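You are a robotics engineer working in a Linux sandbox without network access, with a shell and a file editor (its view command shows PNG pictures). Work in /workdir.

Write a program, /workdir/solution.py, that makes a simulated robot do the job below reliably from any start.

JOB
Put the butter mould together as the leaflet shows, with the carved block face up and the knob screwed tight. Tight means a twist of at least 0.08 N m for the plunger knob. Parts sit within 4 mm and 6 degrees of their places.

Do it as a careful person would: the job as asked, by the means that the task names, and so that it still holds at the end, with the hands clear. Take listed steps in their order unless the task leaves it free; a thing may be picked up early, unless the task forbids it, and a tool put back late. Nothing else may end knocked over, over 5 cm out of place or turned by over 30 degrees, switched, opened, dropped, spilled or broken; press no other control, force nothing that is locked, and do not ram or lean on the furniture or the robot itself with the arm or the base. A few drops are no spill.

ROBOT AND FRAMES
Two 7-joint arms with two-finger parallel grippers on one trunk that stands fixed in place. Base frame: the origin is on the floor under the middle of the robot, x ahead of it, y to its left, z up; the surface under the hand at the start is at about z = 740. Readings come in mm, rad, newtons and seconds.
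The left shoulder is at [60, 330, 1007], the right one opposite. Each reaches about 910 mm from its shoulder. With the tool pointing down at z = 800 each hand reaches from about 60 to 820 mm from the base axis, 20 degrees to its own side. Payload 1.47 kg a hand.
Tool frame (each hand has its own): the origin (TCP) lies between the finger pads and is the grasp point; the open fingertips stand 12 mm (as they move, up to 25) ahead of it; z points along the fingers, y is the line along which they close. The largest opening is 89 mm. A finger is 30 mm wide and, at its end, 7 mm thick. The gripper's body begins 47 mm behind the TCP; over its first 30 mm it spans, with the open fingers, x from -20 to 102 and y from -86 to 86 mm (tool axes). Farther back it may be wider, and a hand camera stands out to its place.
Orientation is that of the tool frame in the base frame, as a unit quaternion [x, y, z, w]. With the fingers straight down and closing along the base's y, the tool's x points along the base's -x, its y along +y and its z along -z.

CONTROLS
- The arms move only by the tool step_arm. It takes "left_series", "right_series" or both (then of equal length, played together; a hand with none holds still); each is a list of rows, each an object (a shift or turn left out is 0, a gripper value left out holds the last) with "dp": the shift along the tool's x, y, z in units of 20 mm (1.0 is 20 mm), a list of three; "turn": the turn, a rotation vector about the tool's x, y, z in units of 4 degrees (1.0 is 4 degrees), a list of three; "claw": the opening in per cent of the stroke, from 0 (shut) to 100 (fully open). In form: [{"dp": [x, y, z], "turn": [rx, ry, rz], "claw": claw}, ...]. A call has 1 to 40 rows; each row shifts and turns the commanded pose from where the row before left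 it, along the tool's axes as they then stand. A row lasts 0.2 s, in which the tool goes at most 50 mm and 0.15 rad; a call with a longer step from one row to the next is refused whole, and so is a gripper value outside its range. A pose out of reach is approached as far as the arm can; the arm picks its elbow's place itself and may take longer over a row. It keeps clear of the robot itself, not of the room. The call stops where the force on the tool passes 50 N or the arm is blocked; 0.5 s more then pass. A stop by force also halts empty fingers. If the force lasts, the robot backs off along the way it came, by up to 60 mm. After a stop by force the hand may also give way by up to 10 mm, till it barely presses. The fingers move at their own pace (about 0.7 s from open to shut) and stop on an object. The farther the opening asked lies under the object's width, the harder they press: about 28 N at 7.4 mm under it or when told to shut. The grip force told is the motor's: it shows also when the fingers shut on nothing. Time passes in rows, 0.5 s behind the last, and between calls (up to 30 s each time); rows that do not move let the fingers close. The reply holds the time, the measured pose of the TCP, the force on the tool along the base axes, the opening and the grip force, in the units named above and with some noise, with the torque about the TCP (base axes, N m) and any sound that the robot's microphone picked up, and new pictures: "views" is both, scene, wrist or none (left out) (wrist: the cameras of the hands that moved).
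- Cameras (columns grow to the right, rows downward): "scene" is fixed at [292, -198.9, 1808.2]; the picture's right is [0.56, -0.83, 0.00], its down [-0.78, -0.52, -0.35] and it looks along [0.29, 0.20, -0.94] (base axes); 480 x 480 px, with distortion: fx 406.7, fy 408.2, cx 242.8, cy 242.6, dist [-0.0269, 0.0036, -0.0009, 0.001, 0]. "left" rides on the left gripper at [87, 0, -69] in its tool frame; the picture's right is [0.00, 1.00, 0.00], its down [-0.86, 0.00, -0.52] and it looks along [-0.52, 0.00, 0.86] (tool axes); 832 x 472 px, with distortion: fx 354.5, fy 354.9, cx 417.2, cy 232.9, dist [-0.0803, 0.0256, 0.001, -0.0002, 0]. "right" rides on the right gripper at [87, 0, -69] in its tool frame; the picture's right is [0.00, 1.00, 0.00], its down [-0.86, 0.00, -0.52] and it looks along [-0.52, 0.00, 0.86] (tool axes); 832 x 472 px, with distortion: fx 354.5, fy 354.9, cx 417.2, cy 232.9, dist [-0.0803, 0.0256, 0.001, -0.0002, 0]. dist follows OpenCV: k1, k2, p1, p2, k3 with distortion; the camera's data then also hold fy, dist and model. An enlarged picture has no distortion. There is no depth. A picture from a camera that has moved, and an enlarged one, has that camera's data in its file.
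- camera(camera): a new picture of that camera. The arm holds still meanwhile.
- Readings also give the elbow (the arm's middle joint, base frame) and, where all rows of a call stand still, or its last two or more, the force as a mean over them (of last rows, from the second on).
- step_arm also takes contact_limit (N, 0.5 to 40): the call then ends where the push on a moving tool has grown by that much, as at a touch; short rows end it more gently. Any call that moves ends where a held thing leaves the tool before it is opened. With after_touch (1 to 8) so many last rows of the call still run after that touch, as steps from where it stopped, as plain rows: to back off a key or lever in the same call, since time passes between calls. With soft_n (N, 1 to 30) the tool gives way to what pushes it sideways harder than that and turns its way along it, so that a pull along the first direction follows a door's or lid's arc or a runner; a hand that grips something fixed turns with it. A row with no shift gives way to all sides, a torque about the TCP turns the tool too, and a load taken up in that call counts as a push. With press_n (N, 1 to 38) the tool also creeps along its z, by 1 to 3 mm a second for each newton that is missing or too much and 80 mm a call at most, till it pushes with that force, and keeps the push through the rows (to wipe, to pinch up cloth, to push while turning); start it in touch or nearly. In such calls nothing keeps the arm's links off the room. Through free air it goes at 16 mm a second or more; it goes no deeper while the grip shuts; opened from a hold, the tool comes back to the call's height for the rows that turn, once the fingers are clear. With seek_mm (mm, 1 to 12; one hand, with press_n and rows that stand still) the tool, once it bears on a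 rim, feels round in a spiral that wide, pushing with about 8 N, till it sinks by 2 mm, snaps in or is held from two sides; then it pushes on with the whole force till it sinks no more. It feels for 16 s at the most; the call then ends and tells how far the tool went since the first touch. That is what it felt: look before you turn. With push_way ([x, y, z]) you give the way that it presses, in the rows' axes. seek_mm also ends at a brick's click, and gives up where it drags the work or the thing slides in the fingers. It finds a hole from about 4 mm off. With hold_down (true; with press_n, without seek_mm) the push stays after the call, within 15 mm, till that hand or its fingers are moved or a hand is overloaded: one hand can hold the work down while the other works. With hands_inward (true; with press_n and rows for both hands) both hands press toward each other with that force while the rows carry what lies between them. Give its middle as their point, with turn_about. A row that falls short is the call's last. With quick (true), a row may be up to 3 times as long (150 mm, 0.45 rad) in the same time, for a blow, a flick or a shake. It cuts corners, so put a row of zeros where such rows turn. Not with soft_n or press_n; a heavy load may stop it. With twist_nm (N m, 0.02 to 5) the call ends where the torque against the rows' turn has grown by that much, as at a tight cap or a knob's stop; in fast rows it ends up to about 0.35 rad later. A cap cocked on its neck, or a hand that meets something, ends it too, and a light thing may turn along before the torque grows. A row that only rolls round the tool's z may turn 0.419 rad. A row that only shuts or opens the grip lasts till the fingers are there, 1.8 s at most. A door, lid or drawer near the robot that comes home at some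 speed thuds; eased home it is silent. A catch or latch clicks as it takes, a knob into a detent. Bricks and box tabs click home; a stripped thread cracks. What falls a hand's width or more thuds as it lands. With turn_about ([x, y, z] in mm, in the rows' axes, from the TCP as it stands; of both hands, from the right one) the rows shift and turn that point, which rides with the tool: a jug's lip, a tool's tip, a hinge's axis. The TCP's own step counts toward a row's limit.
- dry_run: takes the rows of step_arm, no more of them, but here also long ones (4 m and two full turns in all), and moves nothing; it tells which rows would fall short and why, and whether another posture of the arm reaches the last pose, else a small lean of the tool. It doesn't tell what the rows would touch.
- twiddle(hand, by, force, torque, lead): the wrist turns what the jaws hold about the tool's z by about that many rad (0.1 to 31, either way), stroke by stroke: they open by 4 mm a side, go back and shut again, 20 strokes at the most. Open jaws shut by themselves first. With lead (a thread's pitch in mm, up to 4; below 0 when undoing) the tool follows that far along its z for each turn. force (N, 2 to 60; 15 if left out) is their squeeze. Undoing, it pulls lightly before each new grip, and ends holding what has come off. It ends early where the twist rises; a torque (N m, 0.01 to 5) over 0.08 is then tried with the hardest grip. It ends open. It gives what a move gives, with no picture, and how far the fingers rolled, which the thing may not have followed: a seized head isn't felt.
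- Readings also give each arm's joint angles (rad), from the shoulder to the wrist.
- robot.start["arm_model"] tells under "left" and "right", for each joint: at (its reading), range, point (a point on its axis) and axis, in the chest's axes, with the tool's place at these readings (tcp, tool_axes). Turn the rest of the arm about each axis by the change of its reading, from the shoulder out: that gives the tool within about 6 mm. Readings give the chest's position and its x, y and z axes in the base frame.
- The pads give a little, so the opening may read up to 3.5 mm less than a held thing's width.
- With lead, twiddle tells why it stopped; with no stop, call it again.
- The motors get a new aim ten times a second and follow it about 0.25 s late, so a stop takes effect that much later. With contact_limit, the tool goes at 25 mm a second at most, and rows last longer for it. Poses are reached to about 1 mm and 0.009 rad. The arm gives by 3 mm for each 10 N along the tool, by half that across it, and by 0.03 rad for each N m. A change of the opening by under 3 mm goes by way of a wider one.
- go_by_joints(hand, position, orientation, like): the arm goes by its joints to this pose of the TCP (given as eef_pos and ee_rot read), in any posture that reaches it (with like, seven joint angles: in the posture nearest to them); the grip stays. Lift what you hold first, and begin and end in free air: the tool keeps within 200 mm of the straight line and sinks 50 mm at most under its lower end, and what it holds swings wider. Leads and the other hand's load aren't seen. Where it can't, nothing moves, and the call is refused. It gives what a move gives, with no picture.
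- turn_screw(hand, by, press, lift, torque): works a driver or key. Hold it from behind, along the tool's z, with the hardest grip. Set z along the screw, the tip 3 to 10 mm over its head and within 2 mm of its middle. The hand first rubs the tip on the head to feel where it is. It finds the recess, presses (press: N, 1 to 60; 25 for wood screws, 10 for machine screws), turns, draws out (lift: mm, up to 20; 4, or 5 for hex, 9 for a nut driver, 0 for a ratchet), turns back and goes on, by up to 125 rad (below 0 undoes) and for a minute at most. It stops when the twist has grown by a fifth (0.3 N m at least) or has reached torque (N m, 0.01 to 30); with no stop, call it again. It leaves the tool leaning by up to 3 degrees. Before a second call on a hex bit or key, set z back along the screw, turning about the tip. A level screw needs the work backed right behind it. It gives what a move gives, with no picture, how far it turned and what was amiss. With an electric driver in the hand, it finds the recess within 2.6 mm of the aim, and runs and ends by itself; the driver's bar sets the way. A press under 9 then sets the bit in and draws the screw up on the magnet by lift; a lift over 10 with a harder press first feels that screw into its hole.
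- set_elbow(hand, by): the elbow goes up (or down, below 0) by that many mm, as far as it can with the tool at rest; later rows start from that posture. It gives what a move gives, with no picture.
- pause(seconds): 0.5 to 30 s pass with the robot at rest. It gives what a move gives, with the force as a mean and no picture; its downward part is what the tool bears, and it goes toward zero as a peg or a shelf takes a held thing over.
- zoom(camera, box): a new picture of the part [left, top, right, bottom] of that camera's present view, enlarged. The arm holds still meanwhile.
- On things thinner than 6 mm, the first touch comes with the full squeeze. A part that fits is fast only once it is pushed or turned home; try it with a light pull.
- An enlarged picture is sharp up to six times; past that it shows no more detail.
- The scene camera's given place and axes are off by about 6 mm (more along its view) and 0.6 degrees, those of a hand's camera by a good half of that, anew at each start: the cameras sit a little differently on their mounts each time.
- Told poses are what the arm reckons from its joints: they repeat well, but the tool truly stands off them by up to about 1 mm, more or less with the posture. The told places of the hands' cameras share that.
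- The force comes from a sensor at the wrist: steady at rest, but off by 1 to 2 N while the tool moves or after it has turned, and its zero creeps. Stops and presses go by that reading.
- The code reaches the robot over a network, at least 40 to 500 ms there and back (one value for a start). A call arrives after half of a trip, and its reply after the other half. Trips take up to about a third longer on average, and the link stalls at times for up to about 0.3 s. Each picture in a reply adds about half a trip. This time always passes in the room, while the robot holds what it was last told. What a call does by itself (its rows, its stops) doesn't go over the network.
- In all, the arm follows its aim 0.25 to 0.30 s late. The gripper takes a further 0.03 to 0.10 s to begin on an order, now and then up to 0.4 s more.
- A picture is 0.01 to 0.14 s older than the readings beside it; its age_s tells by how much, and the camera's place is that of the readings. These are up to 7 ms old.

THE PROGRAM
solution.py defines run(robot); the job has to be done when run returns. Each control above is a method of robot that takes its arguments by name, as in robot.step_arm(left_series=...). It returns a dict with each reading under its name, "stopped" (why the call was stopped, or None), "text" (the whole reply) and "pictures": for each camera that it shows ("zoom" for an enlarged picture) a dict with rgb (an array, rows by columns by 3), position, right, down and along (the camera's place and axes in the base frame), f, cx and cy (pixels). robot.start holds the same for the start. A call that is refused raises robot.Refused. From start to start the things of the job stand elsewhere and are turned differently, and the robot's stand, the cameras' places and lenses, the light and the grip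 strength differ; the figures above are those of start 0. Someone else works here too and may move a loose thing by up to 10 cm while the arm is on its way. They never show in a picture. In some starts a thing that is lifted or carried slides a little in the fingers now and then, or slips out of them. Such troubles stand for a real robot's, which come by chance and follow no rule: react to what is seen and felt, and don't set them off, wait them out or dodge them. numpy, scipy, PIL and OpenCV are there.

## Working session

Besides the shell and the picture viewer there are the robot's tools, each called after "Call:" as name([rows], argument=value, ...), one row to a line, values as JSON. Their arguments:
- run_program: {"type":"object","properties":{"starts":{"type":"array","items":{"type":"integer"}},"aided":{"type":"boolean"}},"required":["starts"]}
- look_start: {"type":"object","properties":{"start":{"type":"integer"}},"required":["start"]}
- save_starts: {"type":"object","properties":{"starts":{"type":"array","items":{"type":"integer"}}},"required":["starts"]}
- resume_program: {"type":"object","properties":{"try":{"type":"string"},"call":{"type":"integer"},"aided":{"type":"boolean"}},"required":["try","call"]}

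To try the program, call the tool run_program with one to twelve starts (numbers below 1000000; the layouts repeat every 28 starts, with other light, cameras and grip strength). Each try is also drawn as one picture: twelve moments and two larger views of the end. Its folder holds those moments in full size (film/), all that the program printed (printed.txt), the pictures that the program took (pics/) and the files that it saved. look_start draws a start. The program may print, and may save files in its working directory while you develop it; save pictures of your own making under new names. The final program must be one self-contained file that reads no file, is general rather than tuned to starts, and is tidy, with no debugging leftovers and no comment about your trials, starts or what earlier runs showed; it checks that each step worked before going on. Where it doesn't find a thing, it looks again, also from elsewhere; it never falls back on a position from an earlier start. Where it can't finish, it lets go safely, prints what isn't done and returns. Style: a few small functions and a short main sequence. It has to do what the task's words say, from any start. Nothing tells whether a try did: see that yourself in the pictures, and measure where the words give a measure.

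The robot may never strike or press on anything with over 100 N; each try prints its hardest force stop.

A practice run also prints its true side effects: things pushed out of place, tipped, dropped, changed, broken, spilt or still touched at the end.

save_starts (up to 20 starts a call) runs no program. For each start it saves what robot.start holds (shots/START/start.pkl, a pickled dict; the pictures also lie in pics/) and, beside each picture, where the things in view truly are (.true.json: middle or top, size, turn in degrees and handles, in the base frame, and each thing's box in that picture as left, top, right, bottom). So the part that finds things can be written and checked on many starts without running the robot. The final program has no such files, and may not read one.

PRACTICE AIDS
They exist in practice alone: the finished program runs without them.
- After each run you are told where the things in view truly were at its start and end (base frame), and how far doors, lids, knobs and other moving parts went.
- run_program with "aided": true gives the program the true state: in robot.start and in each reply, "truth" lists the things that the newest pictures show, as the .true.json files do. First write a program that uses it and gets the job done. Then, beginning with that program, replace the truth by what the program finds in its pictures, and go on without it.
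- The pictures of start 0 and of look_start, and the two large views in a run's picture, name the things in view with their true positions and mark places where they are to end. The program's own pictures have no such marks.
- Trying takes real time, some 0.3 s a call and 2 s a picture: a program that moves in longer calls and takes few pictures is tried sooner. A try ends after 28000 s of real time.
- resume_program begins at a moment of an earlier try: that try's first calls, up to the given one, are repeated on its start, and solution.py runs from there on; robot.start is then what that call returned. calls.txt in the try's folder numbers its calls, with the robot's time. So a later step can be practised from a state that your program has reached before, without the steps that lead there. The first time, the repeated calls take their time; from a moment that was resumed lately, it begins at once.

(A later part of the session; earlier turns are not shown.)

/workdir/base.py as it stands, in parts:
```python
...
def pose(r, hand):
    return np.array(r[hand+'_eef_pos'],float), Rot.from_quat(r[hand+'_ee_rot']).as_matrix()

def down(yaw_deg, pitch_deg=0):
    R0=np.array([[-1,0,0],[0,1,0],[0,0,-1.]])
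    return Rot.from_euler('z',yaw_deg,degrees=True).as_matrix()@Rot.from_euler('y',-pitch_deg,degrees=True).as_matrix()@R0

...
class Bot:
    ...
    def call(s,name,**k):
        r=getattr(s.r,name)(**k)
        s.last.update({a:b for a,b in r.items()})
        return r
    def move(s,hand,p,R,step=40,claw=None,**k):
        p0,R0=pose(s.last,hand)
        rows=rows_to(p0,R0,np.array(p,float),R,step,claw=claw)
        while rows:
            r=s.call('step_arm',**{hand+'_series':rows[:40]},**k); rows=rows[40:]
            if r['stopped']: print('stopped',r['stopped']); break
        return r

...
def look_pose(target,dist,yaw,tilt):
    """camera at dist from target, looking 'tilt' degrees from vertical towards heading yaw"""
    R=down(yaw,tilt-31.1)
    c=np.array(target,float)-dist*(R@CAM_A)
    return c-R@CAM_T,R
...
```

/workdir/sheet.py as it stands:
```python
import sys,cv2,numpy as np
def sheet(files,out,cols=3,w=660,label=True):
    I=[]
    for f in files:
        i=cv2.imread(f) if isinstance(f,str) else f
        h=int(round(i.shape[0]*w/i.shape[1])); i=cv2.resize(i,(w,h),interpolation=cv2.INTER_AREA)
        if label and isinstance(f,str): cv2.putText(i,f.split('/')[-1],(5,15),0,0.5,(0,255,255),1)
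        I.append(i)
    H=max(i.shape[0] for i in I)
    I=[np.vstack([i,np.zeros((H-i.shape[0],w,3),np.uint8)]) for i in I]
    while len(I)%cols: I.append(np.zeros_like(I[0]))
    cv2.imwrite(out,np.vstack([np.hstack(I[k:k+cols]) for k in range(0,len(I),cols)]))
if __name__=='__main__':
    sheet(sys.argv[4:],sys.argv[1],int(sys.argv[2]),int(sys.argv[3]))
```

View /workdir/v/a.png

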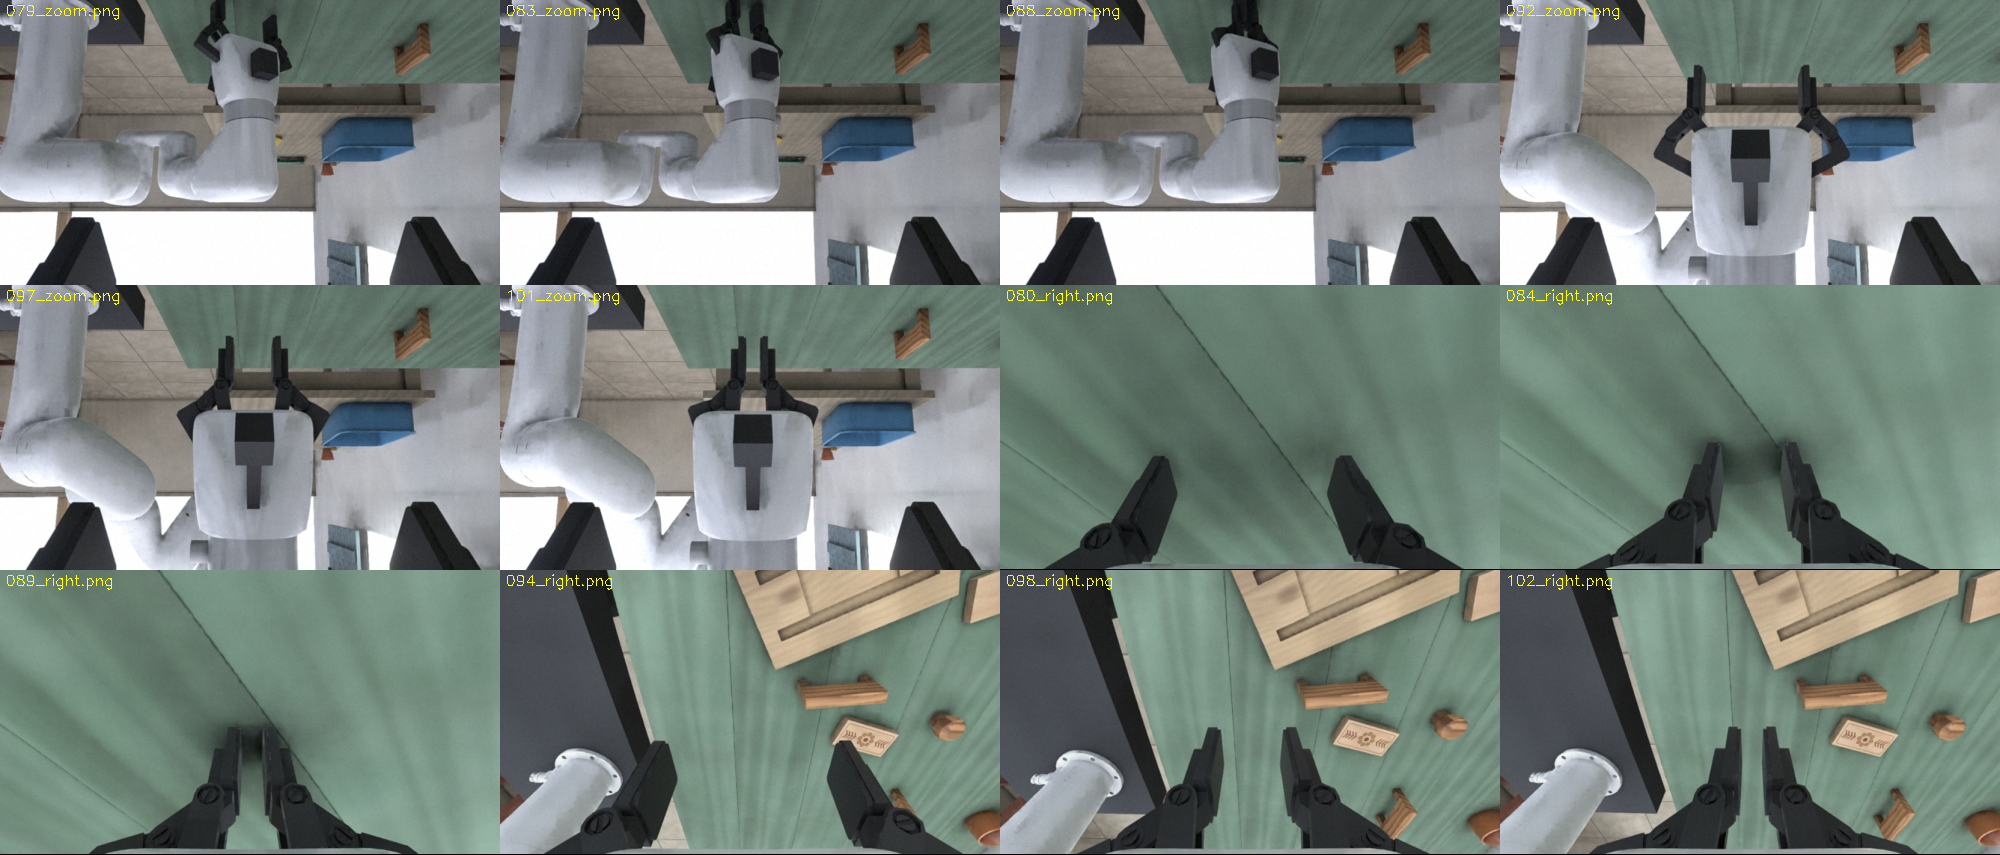

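```bash
cd /workdir; cat > main.py <<'EOF'
def hd(psi,tilt=0): return down(psi+180,-tilt)
def q(R): return [float(x) for x in Rot.from_matrix(R).as_quat()]
def run(robot):
    np.set_printoptions(precision=2,suppress=True,linewidth=200)
    b=Bot(robot)
    def rep(tag,h,p=None,R=None):
        P,Q=pose(b.last,h)
        e='' if p is None else f'err {P-np.array(p)} rot {np.degrees(Rot.from_matrix(Q@R.T).as_rotvec())}'
        print(tag,P if p is None else '',e,b.last[h+'_joint angles'],b.last[h+'_force'] if p is None else '',b.last[h+'_grip_width'] if p is None else '',(b.last['stopped'] or '')[:20])
    p=np.array([380,-200,850.]);R=hd(30)
    r=b.call('go_by_joints',hand='right',position=list(p),orientation=q(R),like=[0,-0.2,0,1.9,0,1.3,0]); rep('gbj','right',p,R)
    for d,n in [([0.25,0,0],8),([0,0.25,0],8),([0,-0.25,0],8),([0,0,-2],10)]:
        for i in range(n):
            p=p+d
            b.call('step_arm',right_series=[{'dp':list(R.T@d/20)}]); rep(str(d),'right',p,R)
    for claw in [100,75,58,45,25,14]:
        b.move('right',[380,-200,775],R,claw=claw)
        b.call('step_arm',right_series=[{'claw':claw}]*2)
        r=b.call('step_arm',right_series=[{'dp':[0,0,1/20]}]*30,contact_limit=3); rep(f'touch{claw}','right')
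    b.move('right',[380,-100,950],R)
    out=[]
    for psi,claw in [(0,100),(0,14),(90,100),(90,14)]:
        b.move('right',[380,-100,950],hd(psi),claw=claw); b.call('step_arm',right_series=[{'claw':claw}]*2)
        if not out:
            p,R=look_pose([380,-100,990],300,-90,90)
            b.call('go_by_joints',hand='left',position=list(p),orientation=q(R)); rep('left','left',p,R)
        z=b.call('zoom',camera='left',box=[216,100,616,326])
        out.append((dict(b.last),z['pictures']['zoom']))
    pickle.dump(out,open('shots.pkl','wb'))
EOF
cat base.py main.py > solution.py
```

```text
(no output)
```

Call:
run_program(starts=[9], aided=true)

```text
start 9: the program ran to its end; ended at 94 s after 67 calls; force stops 0; side effects: none; picture: runs/008_start9/film.png
truly, at the start (base frame, mm): mould base middle [481.0, -1.0, 755.0], turned -156.0 degrees; carved block middle [569.0, -234.0, 748.0], turned -18.0 degrees; long side middle [657.0, 206.0, 776.0], turned 101.0 degrees; end piece middle [559.0, 187.0, 778.0], turned -79.0 degrees; mould yoke middle [498.0, -138.0, 769.0], turned 6.0 degrees; long side middle [706.0, 215.0, 776.0], turned 101.0 degrees; end piece middle [608.0, 197.0, 778.0], turned -79.0 degrees; mould yoke middle [682.0, -432.0, 769.0], turned 86.0 degrees; butter plunger middle [694.0, -10.0, 779.0], turned 20.0 degrees; plunger knob middle [695.0, -205.0, 759.0], turned 42.0 degrees; drying rest middle [632.0, 201.0, 752.0], turned -79.0 degrees
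truly, at the end (base frame, mm): mould base middle [481.0, -1.0, 755.0], turned -156.0 degrees; carved block middle [569.0, -234.0, 748.0], turned -18.0 degrees; long side middle [657.0, 206.0, 776.0], turned 101.0 degrees; end piece middle [559.0, 187.0, 778.0], turned -79.0 degrees; mould yoke middle [498.0, -138.0, 769.0], turned 6.0 degrees; long side middle [706.0, 215.0, 776.0], turned 101.0 degrees; end piece middle [608.0, 197.0, 778.0], turned -79.0 degrees; mould yoke middle [682.0, -432.0, 769.0], turned 86.0 degrees; butter plunger middle [694.0, -10.0, 779.0], turned 20.0 degrees; plunger knob middle [695.0, -205.0, 759.0], turned 42.0 degrees; drying rest middle [632.0, 201.0, 752.0], turned -79.0 degrees
 2.641, -0.009, 0.719, -0.131]   
[0, -0.25, 0]  err [-0.2   0.55  0.5 ] rot [-0.03  0.11  0.13] [0.41, -0.216, -0.023, 2.641, -0.009, 0.719, -0.131]   
[0, -0.25, 0]  err [-0.2  0.8  0.5] rot [-0.03  0.11  0.13] [0.41, -0.216, -0.023, 2.641, -0.009, 0.719, -0.131]   
[0, -0.25, 0]  err [-0.2  -0.15  0.4 ] rot [-0.03  0.11  0.13] [0.408, -0.218, -0.024, 2.642, -0.009, 0.719, -0.133]   
[0, -0.25, 0]  err [-0.2  0.2  0.4] rot [-0.03  0.11  0.13] [0.408, -0.218, -0.024, 2.642, -0.009, 0.719, -0.133]   
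[0, 0, -2]  err [-0.2  0.   0.2] rot [-0.03  0.11  0.13] [0.408, -0.213, -0.024, 2.644, -0.009, 0.712, -0.133]   
[0, 0, -2]  err [-0.4  0.3  0.4] rot [-0.03  0.11  0.13] [0.408, -0.208, -0.024, 2.646, -0.009, 0.703, -0.134]   
[0, 0, -2]  err [0.2 0.5 0.3] rot [-0.03  0.11  0.13] [0.408, -0.201, -0.024, 2.648, -0.009, 0.695, -0.134]   
[0, 0, -2]  err [-0.1  0.3 -0.3] rot [-0.03  0.11  0.13] [0.408, -0.194, -0.024, 2.651, -0.009, 0.688, -0.134]   
[0, 0, -2]  err [-0.3  0.2 -0.5] rot [-0.03  0.11  0.13] [0.408, -0.188, -0.024, 2.653, -0.009, 0.681, -0.134]   
[0, 0, -2]  err [-0.2  0.1 -0.3] rot [-0.03  0.11  0.13] [0.408, -0.185, -0.024, 2.655, -0.009, 0.672, -0.134]   
[0, 0, -2]  err [-0.1 -0.1  0.1] rot [0.   0.   0.13] [0.408, -0.18, -0.024, 2.656, -0.009, 0.665, -0.134]   
[0, 0, -2]  err [ 0.   0.2 -0.3] rot [-0.03  0.11  0.13] [0.408, -0.173, -0.024, 2.658, -0.007, 0.658, -0.134]   
[0, 0, -2]  err [-0.3  0.2  0.3] rot [-0.03  0.11  0.13] [0.408, -0.171, -0.024, 2.66, -0.007, 0.653, -0.134]   
[0, 0, -2]  err [-0.1  0.2  0.2] rot [-0.03  0.11  0.13] [0.408, -0.162, -0.024, 2.662, -0.007, 0.644, -0.134]   
touch100 [ 380.1 -200.3  752.4]  [0.405, 0.091, -0.017, 2.7, 0.005, 0.353, -0.141] [0.3, -0.4, 0.5] 88.8 stopped in row 25 (r
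touch75 [ 379.8 -199.6  759.2]  [0.403, 0.063, -0.016, 2.704, 0.003, 0.372, -0.14] [0.1, 0.1, 0.1] 66.8 stopped in row 17 (r
touch58 [ 380.1 -200.4  762.6]  [0.4, 0.052, -0.016, 2.702, 0.003, 0.386, -0.134] [0.0, -0.1, 0.0] 52.0 stopped in row 15 (r
touch45 [ 380.4 -199.3  764. ]  [0.4, 0.047, -0.012, 2.7, 0.003, 0.393, -0.141] [0.1, -0.1, 0.3] 40.0 stopped in row 13 (r
touch25 [ 379.8 -200.5  765.3]  [0.396, 0.044, -0.012, 2.698, 0.009, 0.405, -0.148] [0.0, -0.1, 0.6] 22.0 stopped in row 12 (r
touch14 [ 380.  -200.   765.3]  [0.396, 0.042, -0.01, 2.702, 0.002, 0.394, -0.133] [0.4, -0.2, -0.7] 12.0 stopped in row 12 (r
left  err [-0.2  -0.18 -0.27] rot [ 0.22 -0.11 -0.03] [-0.028, -0.452, 0.154, 2.557, 1.196, 1.248, 1.127]
```

```bash
cd /workdir; head -22 runs/008_start9/printed.txt | cut -c1-150; python3 sheet.py v/a.png 2 832 $(ls runs/008_start9/pics/*zoom.png); cat runs/008_start9/pics/*zoom.json | head -c 400
```

```text
gbj  err [ 0.1 -0.2 -0.6] rot [-0.03  0.11  0.02] [0.408, -0.222, -0.024, 2.648, -0.009, 0.717, -0.133]   
[0.25, 0, 0]  err [-0.45 -0.1   0.4 ] rot [-0.03  0.11  0.13] [0.41, -0.225, -0.024, 2.648, -0.009, 0.719, -0.131]   
[0.25, 0, 0]  err [-0.6 -0.1  0.4] rot [-0.03  0.11  0.13] [0.41, -0.225, -0.024, 2.648, -0.009, 0.719, -0.131]   
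[0.25, 0, 0]  err [0.15 0.   0.3 ] rot [-0.03  0.11  0.13] [0.41, -0.222, -0.024, 2.644, -0.009, 0.719, -0.133]   
[0.25, 0, 0]  err [-0.1  0.   0.3] rot [-0.03  0.11  0.13] [0.41, -0.222, -0.024, 2.646, -0.009, 0.719, -0.133]   
[0.25, 0, 0]  err [-0.35  0.    0.3 ] rot [-0.03  0.11  0.13] [0.41, -0.222, -0.024, 2.646, -0.009, 0.719, -0.133]   
[0.25, 0, 0]  err [-0.6  0.   0.3] rot [-0.03  0.11  0.13] [0.41, -0.222, -0.024, 2.646, -0.009, 0.719, -0.133]   
[0.25, 0, 0]  err [0.05 0.2  0.3 ] rot [-0.03  0.11  0.13] [0.408, -0.218, -0.026, 2.642, -0.009, 0.719, -0.133]   
[0.25, 0, 0]  err [-0.2  0.3  0.3] rot [-0.03  0.11  0.13] [0.408, -0.218, -0.024, 2.642, -0.009, 0.719, -0.133]   
[0, 0.25, 0]  err [-0.2   0.05  0.3 ] rot [-0.03  0.11  0.13] [0.408, -0.218, -0.024, 2.642, -0.009, 0.719, -0.133]   
[0, 0.25, 0]  err [-0.2 -0.2  0.3] rot [-0.03  0.11  0.13] [0.408, -0.218, -0.024, 2.642, -0.009, 0.719, -0.133]   
[0, 0.25, 0]  err [-0.2  -0.45  0.3 ] rot [-0.03  0.11  0.13] [0.408, -0.218, -0.024, 2.642, -0.009, 0.719, -0.133]   
[0, 0.25, 0]  err [-0.1  0.3  0.3] rot [-0.03  0.11  0.13] [0.41, -0.216, -0.023, 2.641, -0.009, 0.719, -0.131]   
[0, 0.25, 0]  err [-0.2  -0.05  0.3 ] rot [-0.03  0.11  0.13] [0.41, -0.216, -0.024, 2.641, -0.009, 0.719, -0.131]   
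[0, 0.25, 0]  err [-0.2 -0.3  0.3] rot [-0.03  0.11  0.13] [0.41, -0.216, -0.024, 2.641, -0.009, 0.719, -0.131]   
[0, 0.25, 0]  err [-0.1  -0.55  0.3 ] rot [-0.03  0.11  0.13] [0.41, -0.216, -0.024, 2.641, -0.009, 0.719, -0.131]   
[0, 0.25, 0]  err [-0.3  0.3  0.4] rot [-0.03  0.11  0.13] [0.412, -0.215, -0.023, 2.639, -0.009, 0.719, -0.129]   
[0, -0.25, 0]  err [-0.3   0.45  0.4 ] rot [-0.03  0.11  0.13] [0.412, -0.215, -0.023, 2.639, -0.009, 0.719, -0.129]   
[0, -0.25, 0]  err [-0.2 -0.3  0.5] rot [-0.03  0.11  0.13] [0.41, -0.216, -0.024, 2.641, -0.009, 0.719, -0.131]   
[0, -0.25, 0]  err [-0.2   0.05  0.5 ] rot [-0.03  0.11  0.13] [0.41, -0.216, -0.023, 2.641, -0.009, 0.719, -0.131]   
[0, -0.25, 0]  err [-0.2  0.3  0.5] rot [-0.03  0.11  0.13] [0.41, -0.216, -0.023, 2.641, -0.009, 0.719, -0.131]   
[0, -0.25, 0]  err [-0.2   0.55  0.5 ] rot [-0.03  0.11  0.13] [0.41, -0.216, -0.023, 2.641, -0.009, 0.719, -0.131]   
{"position": [380.5, 201.2, 991.4], "right": [1.0, -0.0011, 0.0016], "down": [-0.0017, -0.0023, 1.0], "along": [-0.0011, -1.0, -0.0023], "f": 712.2, "cx": 418.2, "cy": 278.9, "age_s": 0.117}{"position": [380.6, 201.2, 991.5], "right": [1.0, -0.0014, 0.0021], "down": [-0.0021, -0.0023, 1.0], "along": [-0.0014, -1.0, -0.0023], "f": 712.2, "cx": 418.2, "cy": 278.9, "age_s": 0.096}{"position": [380.6,
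```

View /workdir/v/a.png

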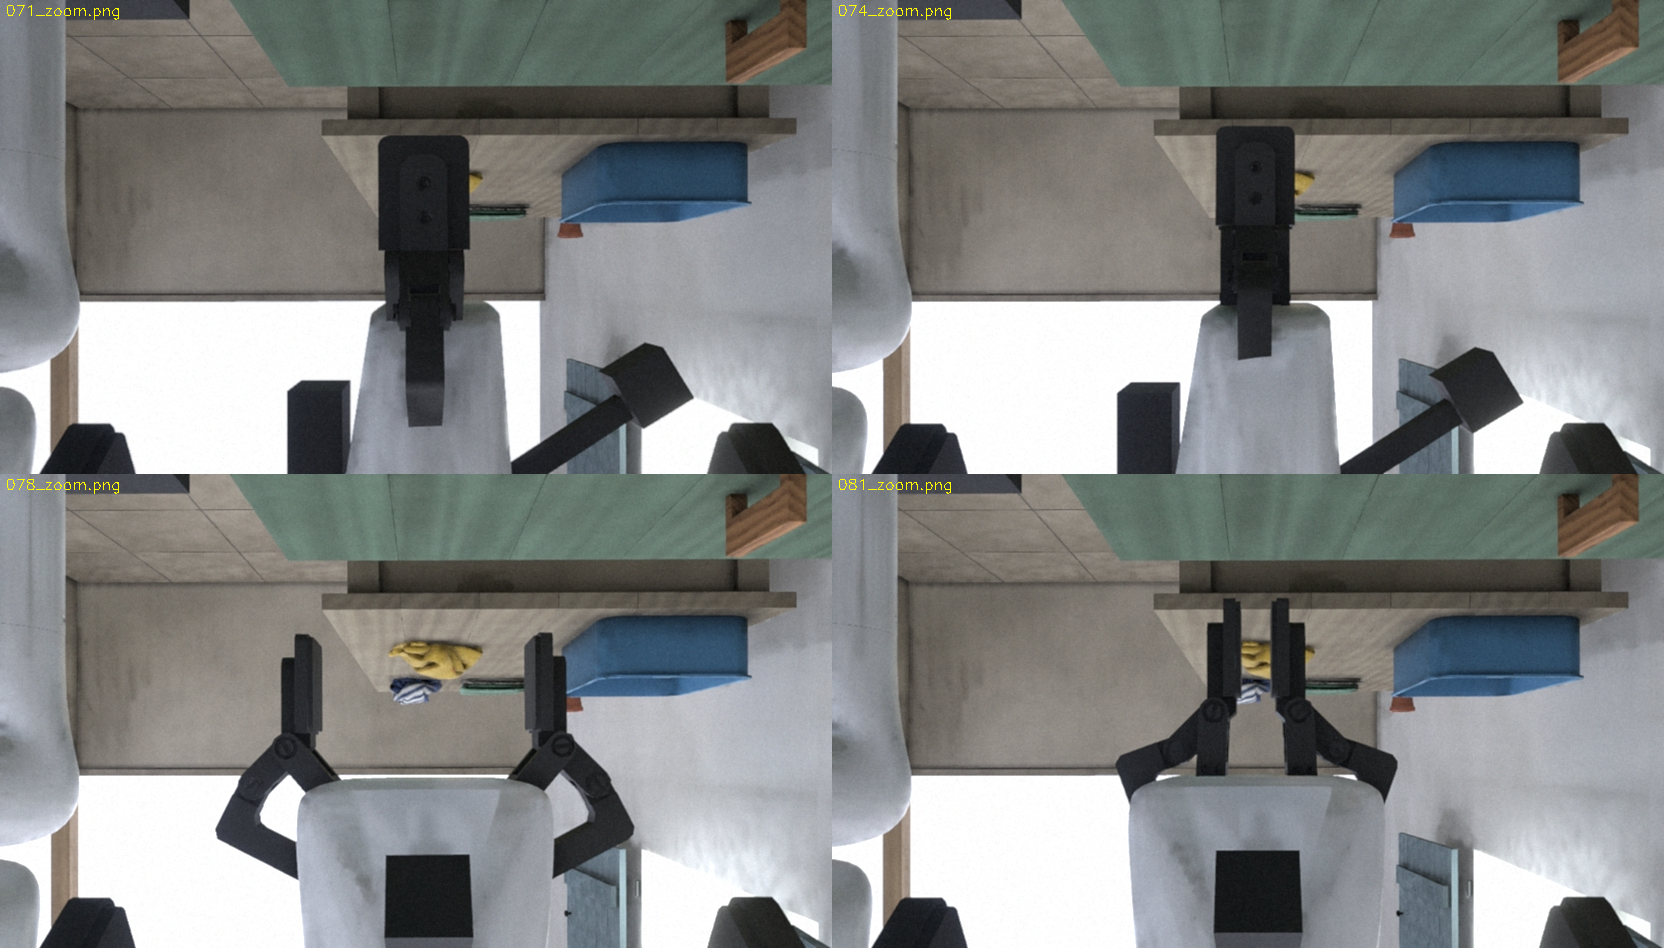

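```bash
cd /workdir; python3 - <<'EOF'
import pickle,numpy as np
from scipy.spatial.transform import Rotation as Rot
np.set_printoptions(precision=4,suppress=True,linewidth=200)
for h in ['left','right']:
    A=[]
    for s in range(28):
        d=pickle.load(open(f'shots/{s}/start.pkl','rb')); c=d['pictures'][h]
        R=Rot.from_quat(d[h+'_ee_rot']).as_matrix(); 
        C=np.c_[c['right'],c['down'],c['along']]
        A.append(np.r_[R.T@(c['position']-np.array(d[h+'_eef_pos'])),(R.T@C).T.ravel()])
    print(np.mean(A,0),'\n',np.std(A,0))
EOF
mkdir -p src; cat > src/a_head.py <<'EOF'
"""Puts the butter mould together: block, long sides, end pieces, yokes, plunger, knob.

Lengths are in mm and angles in radians. A pose is a 4 x 4 matrix in the robot's base frame.
"""
import itertools

import cv2
import numpy as np
from scipy.spatial.transform import Rotation

TABLE = 740.0
DEG = np.pi / 180


def pose(xyz=(0, 0, 0), rotvec=(0, 0, 0)):
    T = np.eye(4)
    T[:3, :3], T[:3, 3] = cv2.Rodrigues(np.array(rotvec, float))[0], xyz
    return T


def flat(x, y, z, yaw=0.0):
    return pose((x, y, z), (0, 0, yaw))


def inv(T):
    U = np.eye(4)
    U[:3, :3], U[:3, 3] = T[:3, :3].T, -T[:3, :3].T @ T[:3, 3]
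    return U


def apply(T, points):
    return np.asarray(points, float) @ T[:3, :3].T + T[:3, 3]


def rotvec(T):
    return Rotation.from_matrix(T[:3, :3]).as_rotvec()


def heading(T):
    return np.arctan2(T[1, 0], T[0, 0])


def wrap(angle, period=2 * np.pi):
    return (angle + period / 2) % period - period / 2


def norm(v):
    return np.linalg.norm(v, axis=-1)


EOF
cat > src/b_shape.py <<'EOF'
# ---------------------------------------------------------------- shapes

def box(x, y, z):
    """A box as its two corners; a single number is a width about the middle."""
    return np.array([(-s / 2, s / 2) if np.isscalar(s) else sorted(s) for s in (x, y, z)], float).T


def mirrored(b, axis):
    other = b.copy()
    other[:, axis] = -b[::-1, axis]
    return [b, other]


class Shape:
    """Boxes with boxes cut from them, and a turned profile of (radius, z). The origin is under its middle."""

    def __init__(self, name, solids=(), cuts=(), turned=()):
        self.name, self.turned = name, np.array(turned, float).reshape(-1, 2)
        self.boxes, self.edges = np.zeros((0, 2, 3)), np.zeros((0, 3, 3))
        if len(solids):
            self.carve(np.array(solids), np.array(cuts).reshape(-1, 2, 3))
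        rings = [(r * np.cos(a), r * np.sin(a), z) for r, z in turned for a in np.arange(16) * np.pi / 8]
        self.rings = np.array(rings).reshape(-1, 16, 3)
        self.points = np.vstack([self.edges[:, 0], self.edges[:, 1], self.rings.reshape(-1, 3)])
        self.size = np.ptp(self.points, axis=0)

    def carve(self, solids, cuts):
        """Splits the shape into cells, and keeps the full cells and the creases between them."""
        lines = [np.unique(np.vstack([solids, cuts])[..., k].clip(solids[..., k].min(), solids[..., k].max()))
                 for k in range(3)]
        low, high = (np.stack(np.meshgrid(*[g[s] for g in lines], indexing="ij"), -1)
                     for s in (slice(-1), slice(1, None)))
        middle = (low + high)[..., None, :] / 2
        full, cut = (((middle > b[:, 0]) & (middle < b[:, 1])).all(-1).any(-1) for b in (solids, cuts))
        full &= ~cut
        self.boxes = np.stack([low[full], high[full]], 1)
        edges = []
        for order in ([0, 1, 2], [1, 2, 0], [2, 0, 1]):
            cells, (a, b, c) = np.pad(full.transpose(order), 1).astype(int), (lines[k] for k in order)
            for j, k in np.ndindex(len(b), len(c)):
                around = cells[:, j:j + 2, k:k + 2]
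                crease = np.flatnonzero(np.diff(around.sum((1, 2)) % 2))
                for first, last in crease.reshape(-1, 2):
                    four = around[first + 1]
                    out = 0, four[0].sum() - four[1].sum(), four[:, 0].sum() - four[:, 1].sum()
                    edges.append(np.array([(a[first], b[j], c[k]), (a[last], b[j], c[k]), out])[:, np.argsort(order)])
        self.edges = np.array(edges)

    def outline(self, eye, step):
        """Points on the lines that may show from the eye, with their tangents and outward directions."""
        found = []
        for a, b, out in self.edges:
            found += [(a + s * (b - a), (b - a) / norm(b - a), out) for s in spread(norm(b - a), step)]
        for (r0, z0), (r1, z1) in zip(self.turned, self.turned[1:]):
            facing = (r0 + (r1 - r0) * (eye[2] - z0) / (z1 - z0)) / norm(eye[:2]) if z1 != z0 else 2
            for side in (-1, 1) if abs(facing) < 1 else ():
                angle = np.arctan2(eye[1], eye[0]) + side * np.arccos(facing)
                out = np.array([np.cos(angle), np.sin(angle), 0])
                a, b = r0 * out + (0, 0, z0), r1 * out + (0, 0, z1)
                found += [(a + s * (b - a), (b - a) / norm(b - a), 2 * out) for s in spread(norm(b - a), step)]
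        for r, z in self.turned:
            for angle in 2 * np.pi * spread(2 * np.pi * r, step):
                c, s = np.cos(angle), np.sin(angle)
                found.append(((r * c, r * s, z), (-s, c, 0), (2 * c, 2 * s, 0.5)))
        return np.array(found).transpose(1, 0, 2)

    def hides(self, points, eye):
        """Which of the points this shape hides from the eye."""
        ray = eye - points + 1e-9
        t = (self.boxes[None] - points[:, None, None]) / ray[:, None, None]
        hidden = (t.min(2).max(2).clip(0) < t.max(2).min(2).clip(max=1)).any(1)
        for (r0, z0), (r1, z1) in zip(self.turned, self.turned[1:]):
            t0, t1 = np.sort([(z - points[:, 2]) / ray[:, 2] for z in (z0, z1)], 0).clip(0, 1)
            nearest = -(points[:, :2] * ray[:, :2]).sum(1) / (ray[:, :2] ** 2).sum(1)
            for t in (t0, t1, nearest.clip(t0, t1)) if z1 != z0 else ():
                at = points + t[:, None] * ray
                hidden |= (t1 > t0) & (norm(at[:, :2]) < r0 + (r1 - r0) * (at[:, 2] - z0) / (z1 - z0))
        return hidden


def spread(length, step):
    """Fractions along a line, clear of its ends."""
    n = max(1, int(length / step))
    return (np.arange(n) + 0.5) / n


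EOF
cat > dims0.py <<'EOF'
import sys; sys.path.insert(0,'.')
import pickle,numpy as np,cv2
S=pickle.load(open('runs/005_start9/shots.pkl','rb'))
def back(c,u,v,z):
    d=c['along']+c['right']*(u-c['cx'])/c['f']+c['down']*(v-c['cy'])/c['f']
    return c['position']+d*(z-c['position'][2])/d[2]
np.set_printoptions(precision=1,suppress=True)
c=S[14][2]
xs=[(59,717),(83,717),(152,718),(170,718),(222,720),(630,722),(684,722),(702,722),(770,723),(795,723)]
P=np.array([back(c,u,v-474,806) for u,v in xs]); d=np.linalg.norm(P-P[0],axis=1); print(d-d[-1]/2)
EOF
python3 dims0.py
```

```text
[ 86.6139   0.1842 -70.3403  -0.0001   1.       0.0003  -0.8558   0.      -0.5172  -0.5172  -0.0003   0.8558] 
 [0.8352 0.8246 0.1972 0.0011 0.     0.0013 0.0005 0.0012 0.0008 0.0008 0.0012 0.0005]
[ 86.5638  -0.0967 -68.8187  -0.0002   1.       0.0001  -0.8559  -0.0001  -0.5172  -0.5172  -0.0003   0.8559] 
 [0.8019 0.7461 0.2    0.0011 0.     0.0012 0.0005 0.0012 0.0009 0.0009 0.001  0.0005]
[-90.3 -84.4 -67.4 -63.  -50.2  49.9  63.1  67.5  84.2  90.3]
```

```bash
cd /workdir; python3 - <<'EOF'
import pickle,numpy as np
from scipy.spatial.transform import Rotation as Rot
np.set_printoptions(precision=2,suppress=True,linewidth=200)
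def rel(d,c,h):
    R=Rot.from_quat(d[h+'_ee_rot']).as_matrix(); return R.T@(c['position']-np.array(d[h+'_eef_pos']))
d=pickle.load(open(f'shots/9/start.pkl','rb'))
print(rel(d,d['pictures']['right'],'right'),rel(d,d['pictures']['left'],'left'))
for d,z,c in pickle.load(open('runs/007_start9/shots.pkl','rb')):
    print(rel(d,c,'right'),rel(d,z,'left'))
for s in range(8):
    d=pickle.load(open(f'shots/{s}/start.pkl','rb'))
    print(s,rel(d,d['pictures']['right'],'right'),rel(d,d['pictures']['left'],'left'))
EOF
```

```text
[ 87.4  -0.5 -68.1] [ 86.64   0.93 -70.33]
[ 87.71  -0.65 -67.91] [ 86.96   0.37 -70.82]
[ 87.89  -0.61 -67.87] [ 86.68   0.2  -70.57]
[ 87.98  -1.13 -67.97] [ 86.68   0.2  -70.57]
[ 87.9    0.99 -67.92] [ 86.75   0.2  -70.64]
[ 88.21   1.1  -68.02] [ 86.68   0.2  -70.57]
[ 88.1    0.65 -67.72] [ 86.68   0.2  -70.57]
0 [ 86.     0.24 -68.9 ] [ 87.1    1.13 -70.  ]
1 [ 85.6  -0.5 -68.5] [ 86.2   1.3 -70.4]
2 [ 85.8  -0.4 -69.1] [ 86.49   0.98 -70.05]
3 [ 85.5  -0.5 -68.8] [ 86.26   1.1  -70.67]
4 [ 87.46   0.43 -68.97] [ 87.22  -1.16 -70.65]
5 [ 86.    -0.84 -68.7 ] [ 85.66   0.67 -70.27]
6 [ 87.8  -0.1 -68.9] [ 86.94  -0.99 -70.33]
7 [ 85.9  -0.9 -68.7] [ 85.54   0.87 -70.33]
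```

```bash
cd /workdir; cat > geo.py <<'EOF'
import pickle,numpy as np,cv2
exec(open('src/a_head.py').read()); exec(open('src/b_shape.py').read())
np.set_printoptions(precision=2,suppress=True,linewidth=200)
def project(c,T,P):
    q=apply(inv(T),P); return np.c_[c['f']*q[:,0]/q[:,2]+c['cx'],c['f']*q[:,1]/q[:,2]+c['cy']]
def camT(c):
    T=np.eye(4); T[:3,:3]=Rotation.from_matrix(np.c_[c['right'],c['down'],c['along']]).as_matrix(); T[:3,3]=c['position']; return T
MODELS=dict(
base=(dict(L=220,W=140,H=30,gl=181.5,gi=25.6,go=39.6,gd=8,rl=100.5,rd=3),
  lambda L,W,H,gl,gi,go,gd,rl,rd:Shape('base',[box(L,W,(0,H))],mirrored(box(gl,(gi,go),(H-gd,H)),1)+[box(rl,2*gi,(H-rd,H))])),
side=(dict(L=180,T=13,H=60,s0=50,s1=63,sd=4,sb=8,n0=67.3,n1=84.2,nd=6),
  lambda L,T,H,s0,s1,sd,sb,n0,n1,nd:Shape('side',[box(L,T,(0,H))],mirrored(box((s0,s1),(T/2-sd,T/2),(sb,H)),0)+mirrored(box((n0,n1),T,(H-nd,H)),0))),
end=(dict(L=59,T=12,H=64),lambda L,T,H:Shape('end',[box(L,T,(0,H))])),
block=(dict(L=99,T=51,H=16),lambda L,T,H:Shape('block',[box(L,T,(0,H))])),
yoke=(dict(L=103,T=16,H=58,g=79,h=25),lambda L,T,H,g,h:Shape('yoke',[box(L,T,(0,H))],[box(g,T,(0,h))])),
rest=(dict(L=120,W=190,H=6),lambda L,W,H:Shape('rest',[box(L,W,(0,H))])),
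plunger=(dict(L=98,T=50,H=10,r=11,z=66,r2=6,z2=79),lambda L,T,H,r,z,r2,z2:Shape('plunger',[box(L,T,(0,H))],turned=[(r,H),(r,z),(r2,z),(r2,z2)])),
knob=(dict(r0=15,z0=15,r1=18,r2=21,z2=24,r3=19.5,z3=33,r4=11,z4=39),lambda r0,z0,r1,r2,z2,r3,z3,r4,z4:Shape('knob',turned=[(r0,0),(r0,z0),(r1,z0),(r2,z2),(r3,z3),(r4,z4)])))
def draw(c,Tc,items,scale=2,step=1.5):
    im=cv2.resize(c['rgb'][:,:,::-1],None,fx=scale,fy=scale,interpolation=cv2.INTER_CUBIC)
    for sh,T in items:
        P,_,O=sh.outline(apply(inv(T),Tc[:3,3]),step); W=apply(T,P+0.1*O); ok=np.ones(len(P),bool)
        for s2,T2 in items: ok&=~s2.hides(apply(inv(T2),W),apply(inv(T2),Tc[:3,3]))
        for u,v in (project(c,Tc,apply(T,P[ok]))+0.5)*scale-0.5:
            if 0<=u<im.shape[1] and 0<=v<im.shape[0]: cv2.circle(im,(int(round(u)),int(round(v))),1,(0,0,255),-1)
    return im
def measure(c,Tc,W,D,R):
    F=cv2.GaussianBlur(np.sqrt(c['rgb'].astype(np.float32)),(0,0),0.7)
    u=project(c,Tc,W); t=project(c,Tc,W+0.1*D)-u; t/=norm(t)[:,None]; n=np.c_[-t[:,1],t[:,0]]
    o=np.arange(-R-1,R+2)
    g=u[:,None,None]+o[None,:,None,None]*n[:,None,None]+np.array([-3,-1.5,0,1.5,3])[None,None,:,None]*t[:,None,None]
    g=g.reshape(len(u),-1,2).astype(np.float32)
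    v=cv2.remap(F,g[...,0],g[...,1],cv2.INTER_LINEAR,borderMode=cv2.BORDER_REPLICATE).reshape(len(u),len(o),5,3).mean(2)
    G=norm(v[:,2:]-v[:,:-2])/2; o=o[1:-1]
    pk=(G[:,1:-1]>=G[:,:-2])&(G[:,1:-1]>G[:,2:])
    k=(pk*G[:,1:-1]*np.exp(-0.5*(o[1:-1]/(R/1.5))**2)).argmax(1)+1; i=np.arange(len(u))
    a,b,cc=G[i,k-1],G[i,k],G[i,k+1]
    d=o[k]+0.5*(a-cc)/np.minimum(a-2*b+cc,-1e-6)
    w=np.clip((b-0.08)/0.2,0,1)*pk[i,k-1]*(u>3).all(1)*(u[:,0]<828)*(u[:,1]<470)*(v.mean(2).min(1)>6.3)
    return u+np.clip(d,-R,R)[:,None]*n,n,w
from scipy.optimize import least_squares
def ba(shots,objs,free,Rs=(20,12,8,5,3,3),vs=(0.7,0.002),C0=None):
    """shots: [(cam,[obj idx])]; objs: [(kind,x,y,z,yaw)]"""
    dims={k:dict(MODELS[k][0]) for k in {o[0] for o in objs}}
    keys=[(k,p) for k in dims for p in dims[k] if p in free.get(k,'').split()]
    n=len(objs); x=np.zeros(6+4*n+6*len(shots)+len(keys))
    sig=np.r_[[3]*3,[0.006]*3,[3,3,0.3,0.03]*n,([vs[0]]*3+[vs[1]]*3)*len(shots),[3]*len(keys)]
    def unpack(x):
        d={k:dict(v) for k,v in dims.items()}
        for (k,p),v in zip(keys,x[len(x)-len(keys):]): d[k][p]+=v
        sh={k:MODELS[k][1](**d[k]) for k in d}
        items=[(sh[o[0]],flat(*(np.array([o[1],o[2],o[3],o[4]*DEG])+x[6+4*i:10+4*i]))) for i,o in enumerate(objs)]
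        cams=[camT(c)@pose(x[:3],x[3:6])@pose(*x[6+4*n+6*j:12+4*n+6*j].reshape(2,3)) for j,(c,_) in enumerate(shots)]
        return items,cams,d
    import itertools
    for R in Rs:
        items,cams,d=unpack(x); obs=[]
        counts={}
        global spread
        def pts(items,cams,j,i,rec=None):
            global spread
            sh,T=items[i]; old=spread
            if rec is None:
                rec=[]; 
                def sp(l,s): r=old(l,s); rec.append(r); return r
            else:
                it=iter(rec); sp=lambda l,s: next(it)
            spread=sp
            try: P,D,O=sh.outline(apply(inv(T),cams[j][:3,3]),2.5)
            finally: spread=old
            return apply(T,P),D@T[:3,:3].T,O@T[:3,:3].T,rec
        for j,(c,ids) in enumerate(shots):
            for i in ids:
                W,D,O,rec=pts(items,cams,j,i); ok=np.ones(len(W),bool)
                for s2,T2 in items: ok&=~s2.hides(apply(inv(T2),W+0.1*O),apply(inv(T2),cams[j][:3,3]))
                m,nn,w=measure(c,cams[j],W[ok],D[ok],R); obs.append((j,i,rec,ok,m,nn,w))
        def res(x):
            items,cams,d=unpack(x)
            return np.concatenate([((project(shots[j][0],cams[j],pts(items,cams,j,i,rec)[0][ok])-m)*nn).sum(1) for j,i,rec,ok,m,nn,w in obs])
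        w0=np.concatenate([o[-1] for o in obs]); r=res(x)
        J=np.array([(res(x+np.eye(len(x))[k]*sig[k]*1e-3)-r)/1e-3 for k in range(len(x))]).T
        dz=np.zeros(len(x))
        for _ in range(8):
            e=r+J@dz; w=w0/(1+(e/(R/4))**2)**2/ (R/3)**2/2
            dz=np.linalg.solve(J.T@(J*w[:,None])+np.eye(len(x)),-J.T@(w*r)-x/sig)
        x=x+dz*sig
    print('mad',np.median(abs(e[w0>0.5])),'mount',x[:3],x[3:6]/DEG); print('obj',x[6:6+4*n].reshape(-1,4)*[1,1,1,1/DEG]); print('views',x[6+4*n:6+4*n+6*len(shots)].reshape(-1,6)*[1,1,1,57,57,57])
    items,cams,d=unpack(x)
    for k in d: print(k,{p:round(float(v),2) for p,v in d[k].items()})
    return items,cams
EOF
cat > geo1.py <<'EOF'
exec(open('geo.py').read())
from sheet import sheet
S=[s[2] for s in pickle.load(open('runs/005_start9/shots.pkl','rb'))]
objs=[('base',481,-1,740,-156),('yoke',682,-432,740,86),('knob',695,-205,740,0),('plunger',694,-10,740,20),('block',569,-234,740,-18)]
ids=[0,0,0,1,1,1,2,2,3,3,4,4]
shots=[(S[j],[ids[j]]) for j in range(12)]
items,cams=ba(shots,objs,dict(base='gl gi go gd rl rd',yoke='L T g h',block='T L',plunger='T L H r z r2',knob='r0 r1 r2 r3 z0 z2 z3 r4'),Rs=(40,25,12,8,5,4,3))
sheet([draw(shots[j][0],cams[j],items) for j in [0,2,3,4,7,9]],'v/a.png',2,1000)
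EOF
time python3 geo1.py
```

```text
Traceback (most recent call last):
  File "/workdir/geo1.py", line 7, in <module>
    items,cams=ba(shots,objs,dict(base='gl gi go gd rl rd',yoke='L T g h',block='T L',plunger='T L H r z r2',knob='r0 r1 r2 r3 z0 z2 z3 r4'),Rs=(40,25,12,8,5,4,3))
               ~~^^^^^^^^^^^^^^^^^^^^^^^^^^^^^^^^^^^^^^^^^^^^^^^^^^^^^^^^^^^^^^^^^^^^^^^^^^^^^^^^^^^^^^^^^^^^^^^^^^^^^^^^^^^^^^^^^^^^^^^^^^^^^^^^^^^^^^^^^^^^^^^^^^
  File "<string>", line 81, in ba
  File "<string>", line 79, in res
IndexError: boolean index did not match indexed array along axis 0; size of axis is 185 but size of corresponding boolean axis is 265

real	0m39.727s
user	0m40.243s
sys	0m0.227s
```

View /workdir/v/a.png

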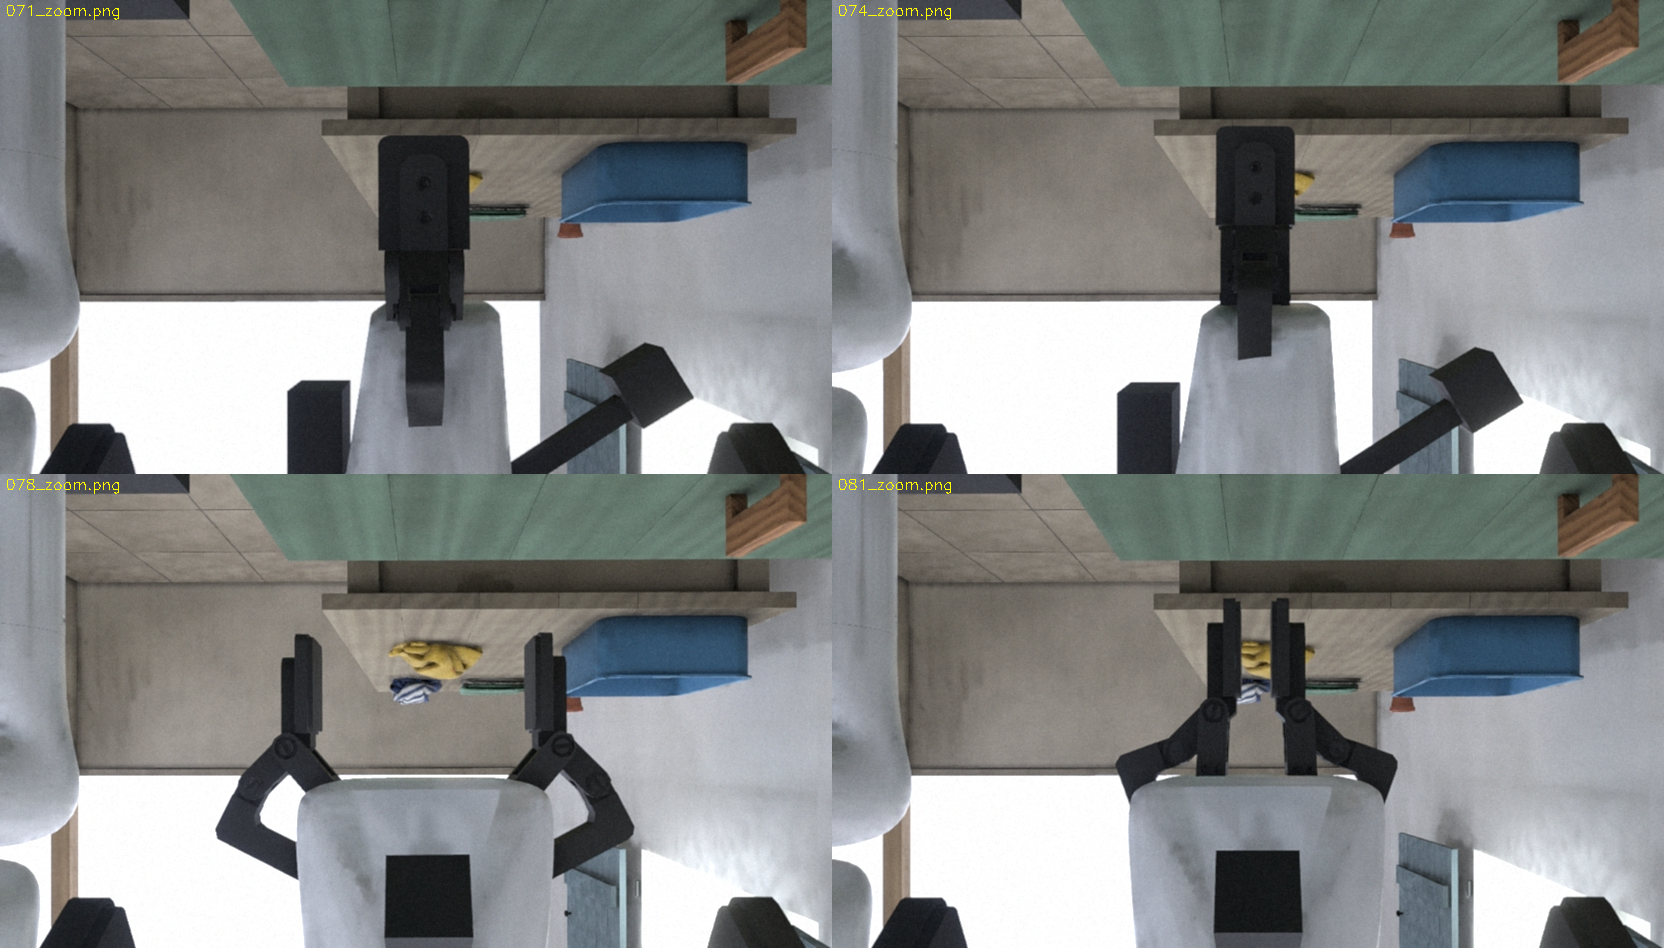

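```bash
cd /workdir; python3 - <<'EOF'
s=open('geo.py').read()
s=s.replace("""        J=np.array([(res(x+np.eye(len(x))[k]*sig[k]*1e-3)-r)/1e-3 for k in range(len(x))]).T
""","""        def col(k):
            if k>=len(x)-len(keys) and R>12: return 0*r
            try: return (res(x+np.eye(len(x))[k]*sig[k]*1e-3)-r)/1e-3
            except Exception: return 0*r
        a0=6+4*n; view=np.concatenate([np.full(len(o[-1]),o[0]) for o in obs])
        J=np.array([col(k) if not a0<=k<a0+6*len(shots) else 0*r for k in range(len(x))]).T
        for j in range(len(shots)): J[:,a0+6*j:a0+6*j+6]=J[:,:6]*(view==j)[:,None]*sig[a0:a0+6]/sig[:6]
""")
open('geo.py','w').write(s)
EOF
export OMP_NUM_THREADS=1; time python3 geo1.py
```

```text
mad 0.15096091431336525 mount [-0.06  4.68 -5.66] [ 0.13 -0.14  0.1 ]
obj [[-0.36 -0.96 -0.23  0.59]
 [-0.24 -0.31  0.27 -0.  ]
 [ 0.72  1.52 -0.08  0.  ]
 [ 0.39  0.63  0.06  0.61]
 [-0.91 -1.34 -0.08  0.22]]
views [[ 0.28  0.34 -0.25 -0.06  0.07  0.01]
 [ 0.24  0.25 -0.07 -0.07  0.05  0.01]
 [-0.72  0.73 -0.63  0.03 -0.04  0.01]
 [ 0.21  0.02 -0.73  0.01 -0.02 -0.06]
 [-0.3  -2.27  1.29  0.24 -0.03  0.05]
 [ 0.17  0.35 -0.23 -0.05 -0.03 -0.02]
 [-0.99 -0.81  0.03  0.09 -0.11 -0.02]
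 [ 0.97  0.93  0.2  -0.1   0.12  0.  ]
 [-0.19  0.21  0.44 -0.04 -0.05 -0.01]
 [ 0.28 -0.14 -0.28  0.01  0.02 -0.  ]
 [ 0.41  0.03  0.24 -0.02  0.04  0.01]
 [-0.35  0.62 -0.31 -0.03 -0.02  0.03]]
yoke {'L': 102.89, 'T': 16.01, 'H': 58.0, 'g': 79.2, 'h': 26.02}
knob {'r0': 14.13, 'z0': 17.08, 'r1': 18.49, 'r2': 20.86, 'z2': 24.01, 'r3': 20.09, 'z3': 32.27, 'r4': 11.08, 'z4': 39.0}
block {'L': 98.64, 'T': 50.84, 'H': 16.0}
plunger {'L': 99.07, 'T': 50.79, 'H': 10.22, 'r': 12.18, 'z': 65.38, 'r2': 5.81, 'z2': 79.0}
base {'L': 220.0, 'W': 140.0, 'H': 30.0, 'gl': 181.33, 'gi': 25.5, 'go': 39.67, 'gd': -0.01, 'rl': 100.79, 'rd': 4.33}
real	0m19.521s
user	0m19.351s
sys	0m0.197s
```

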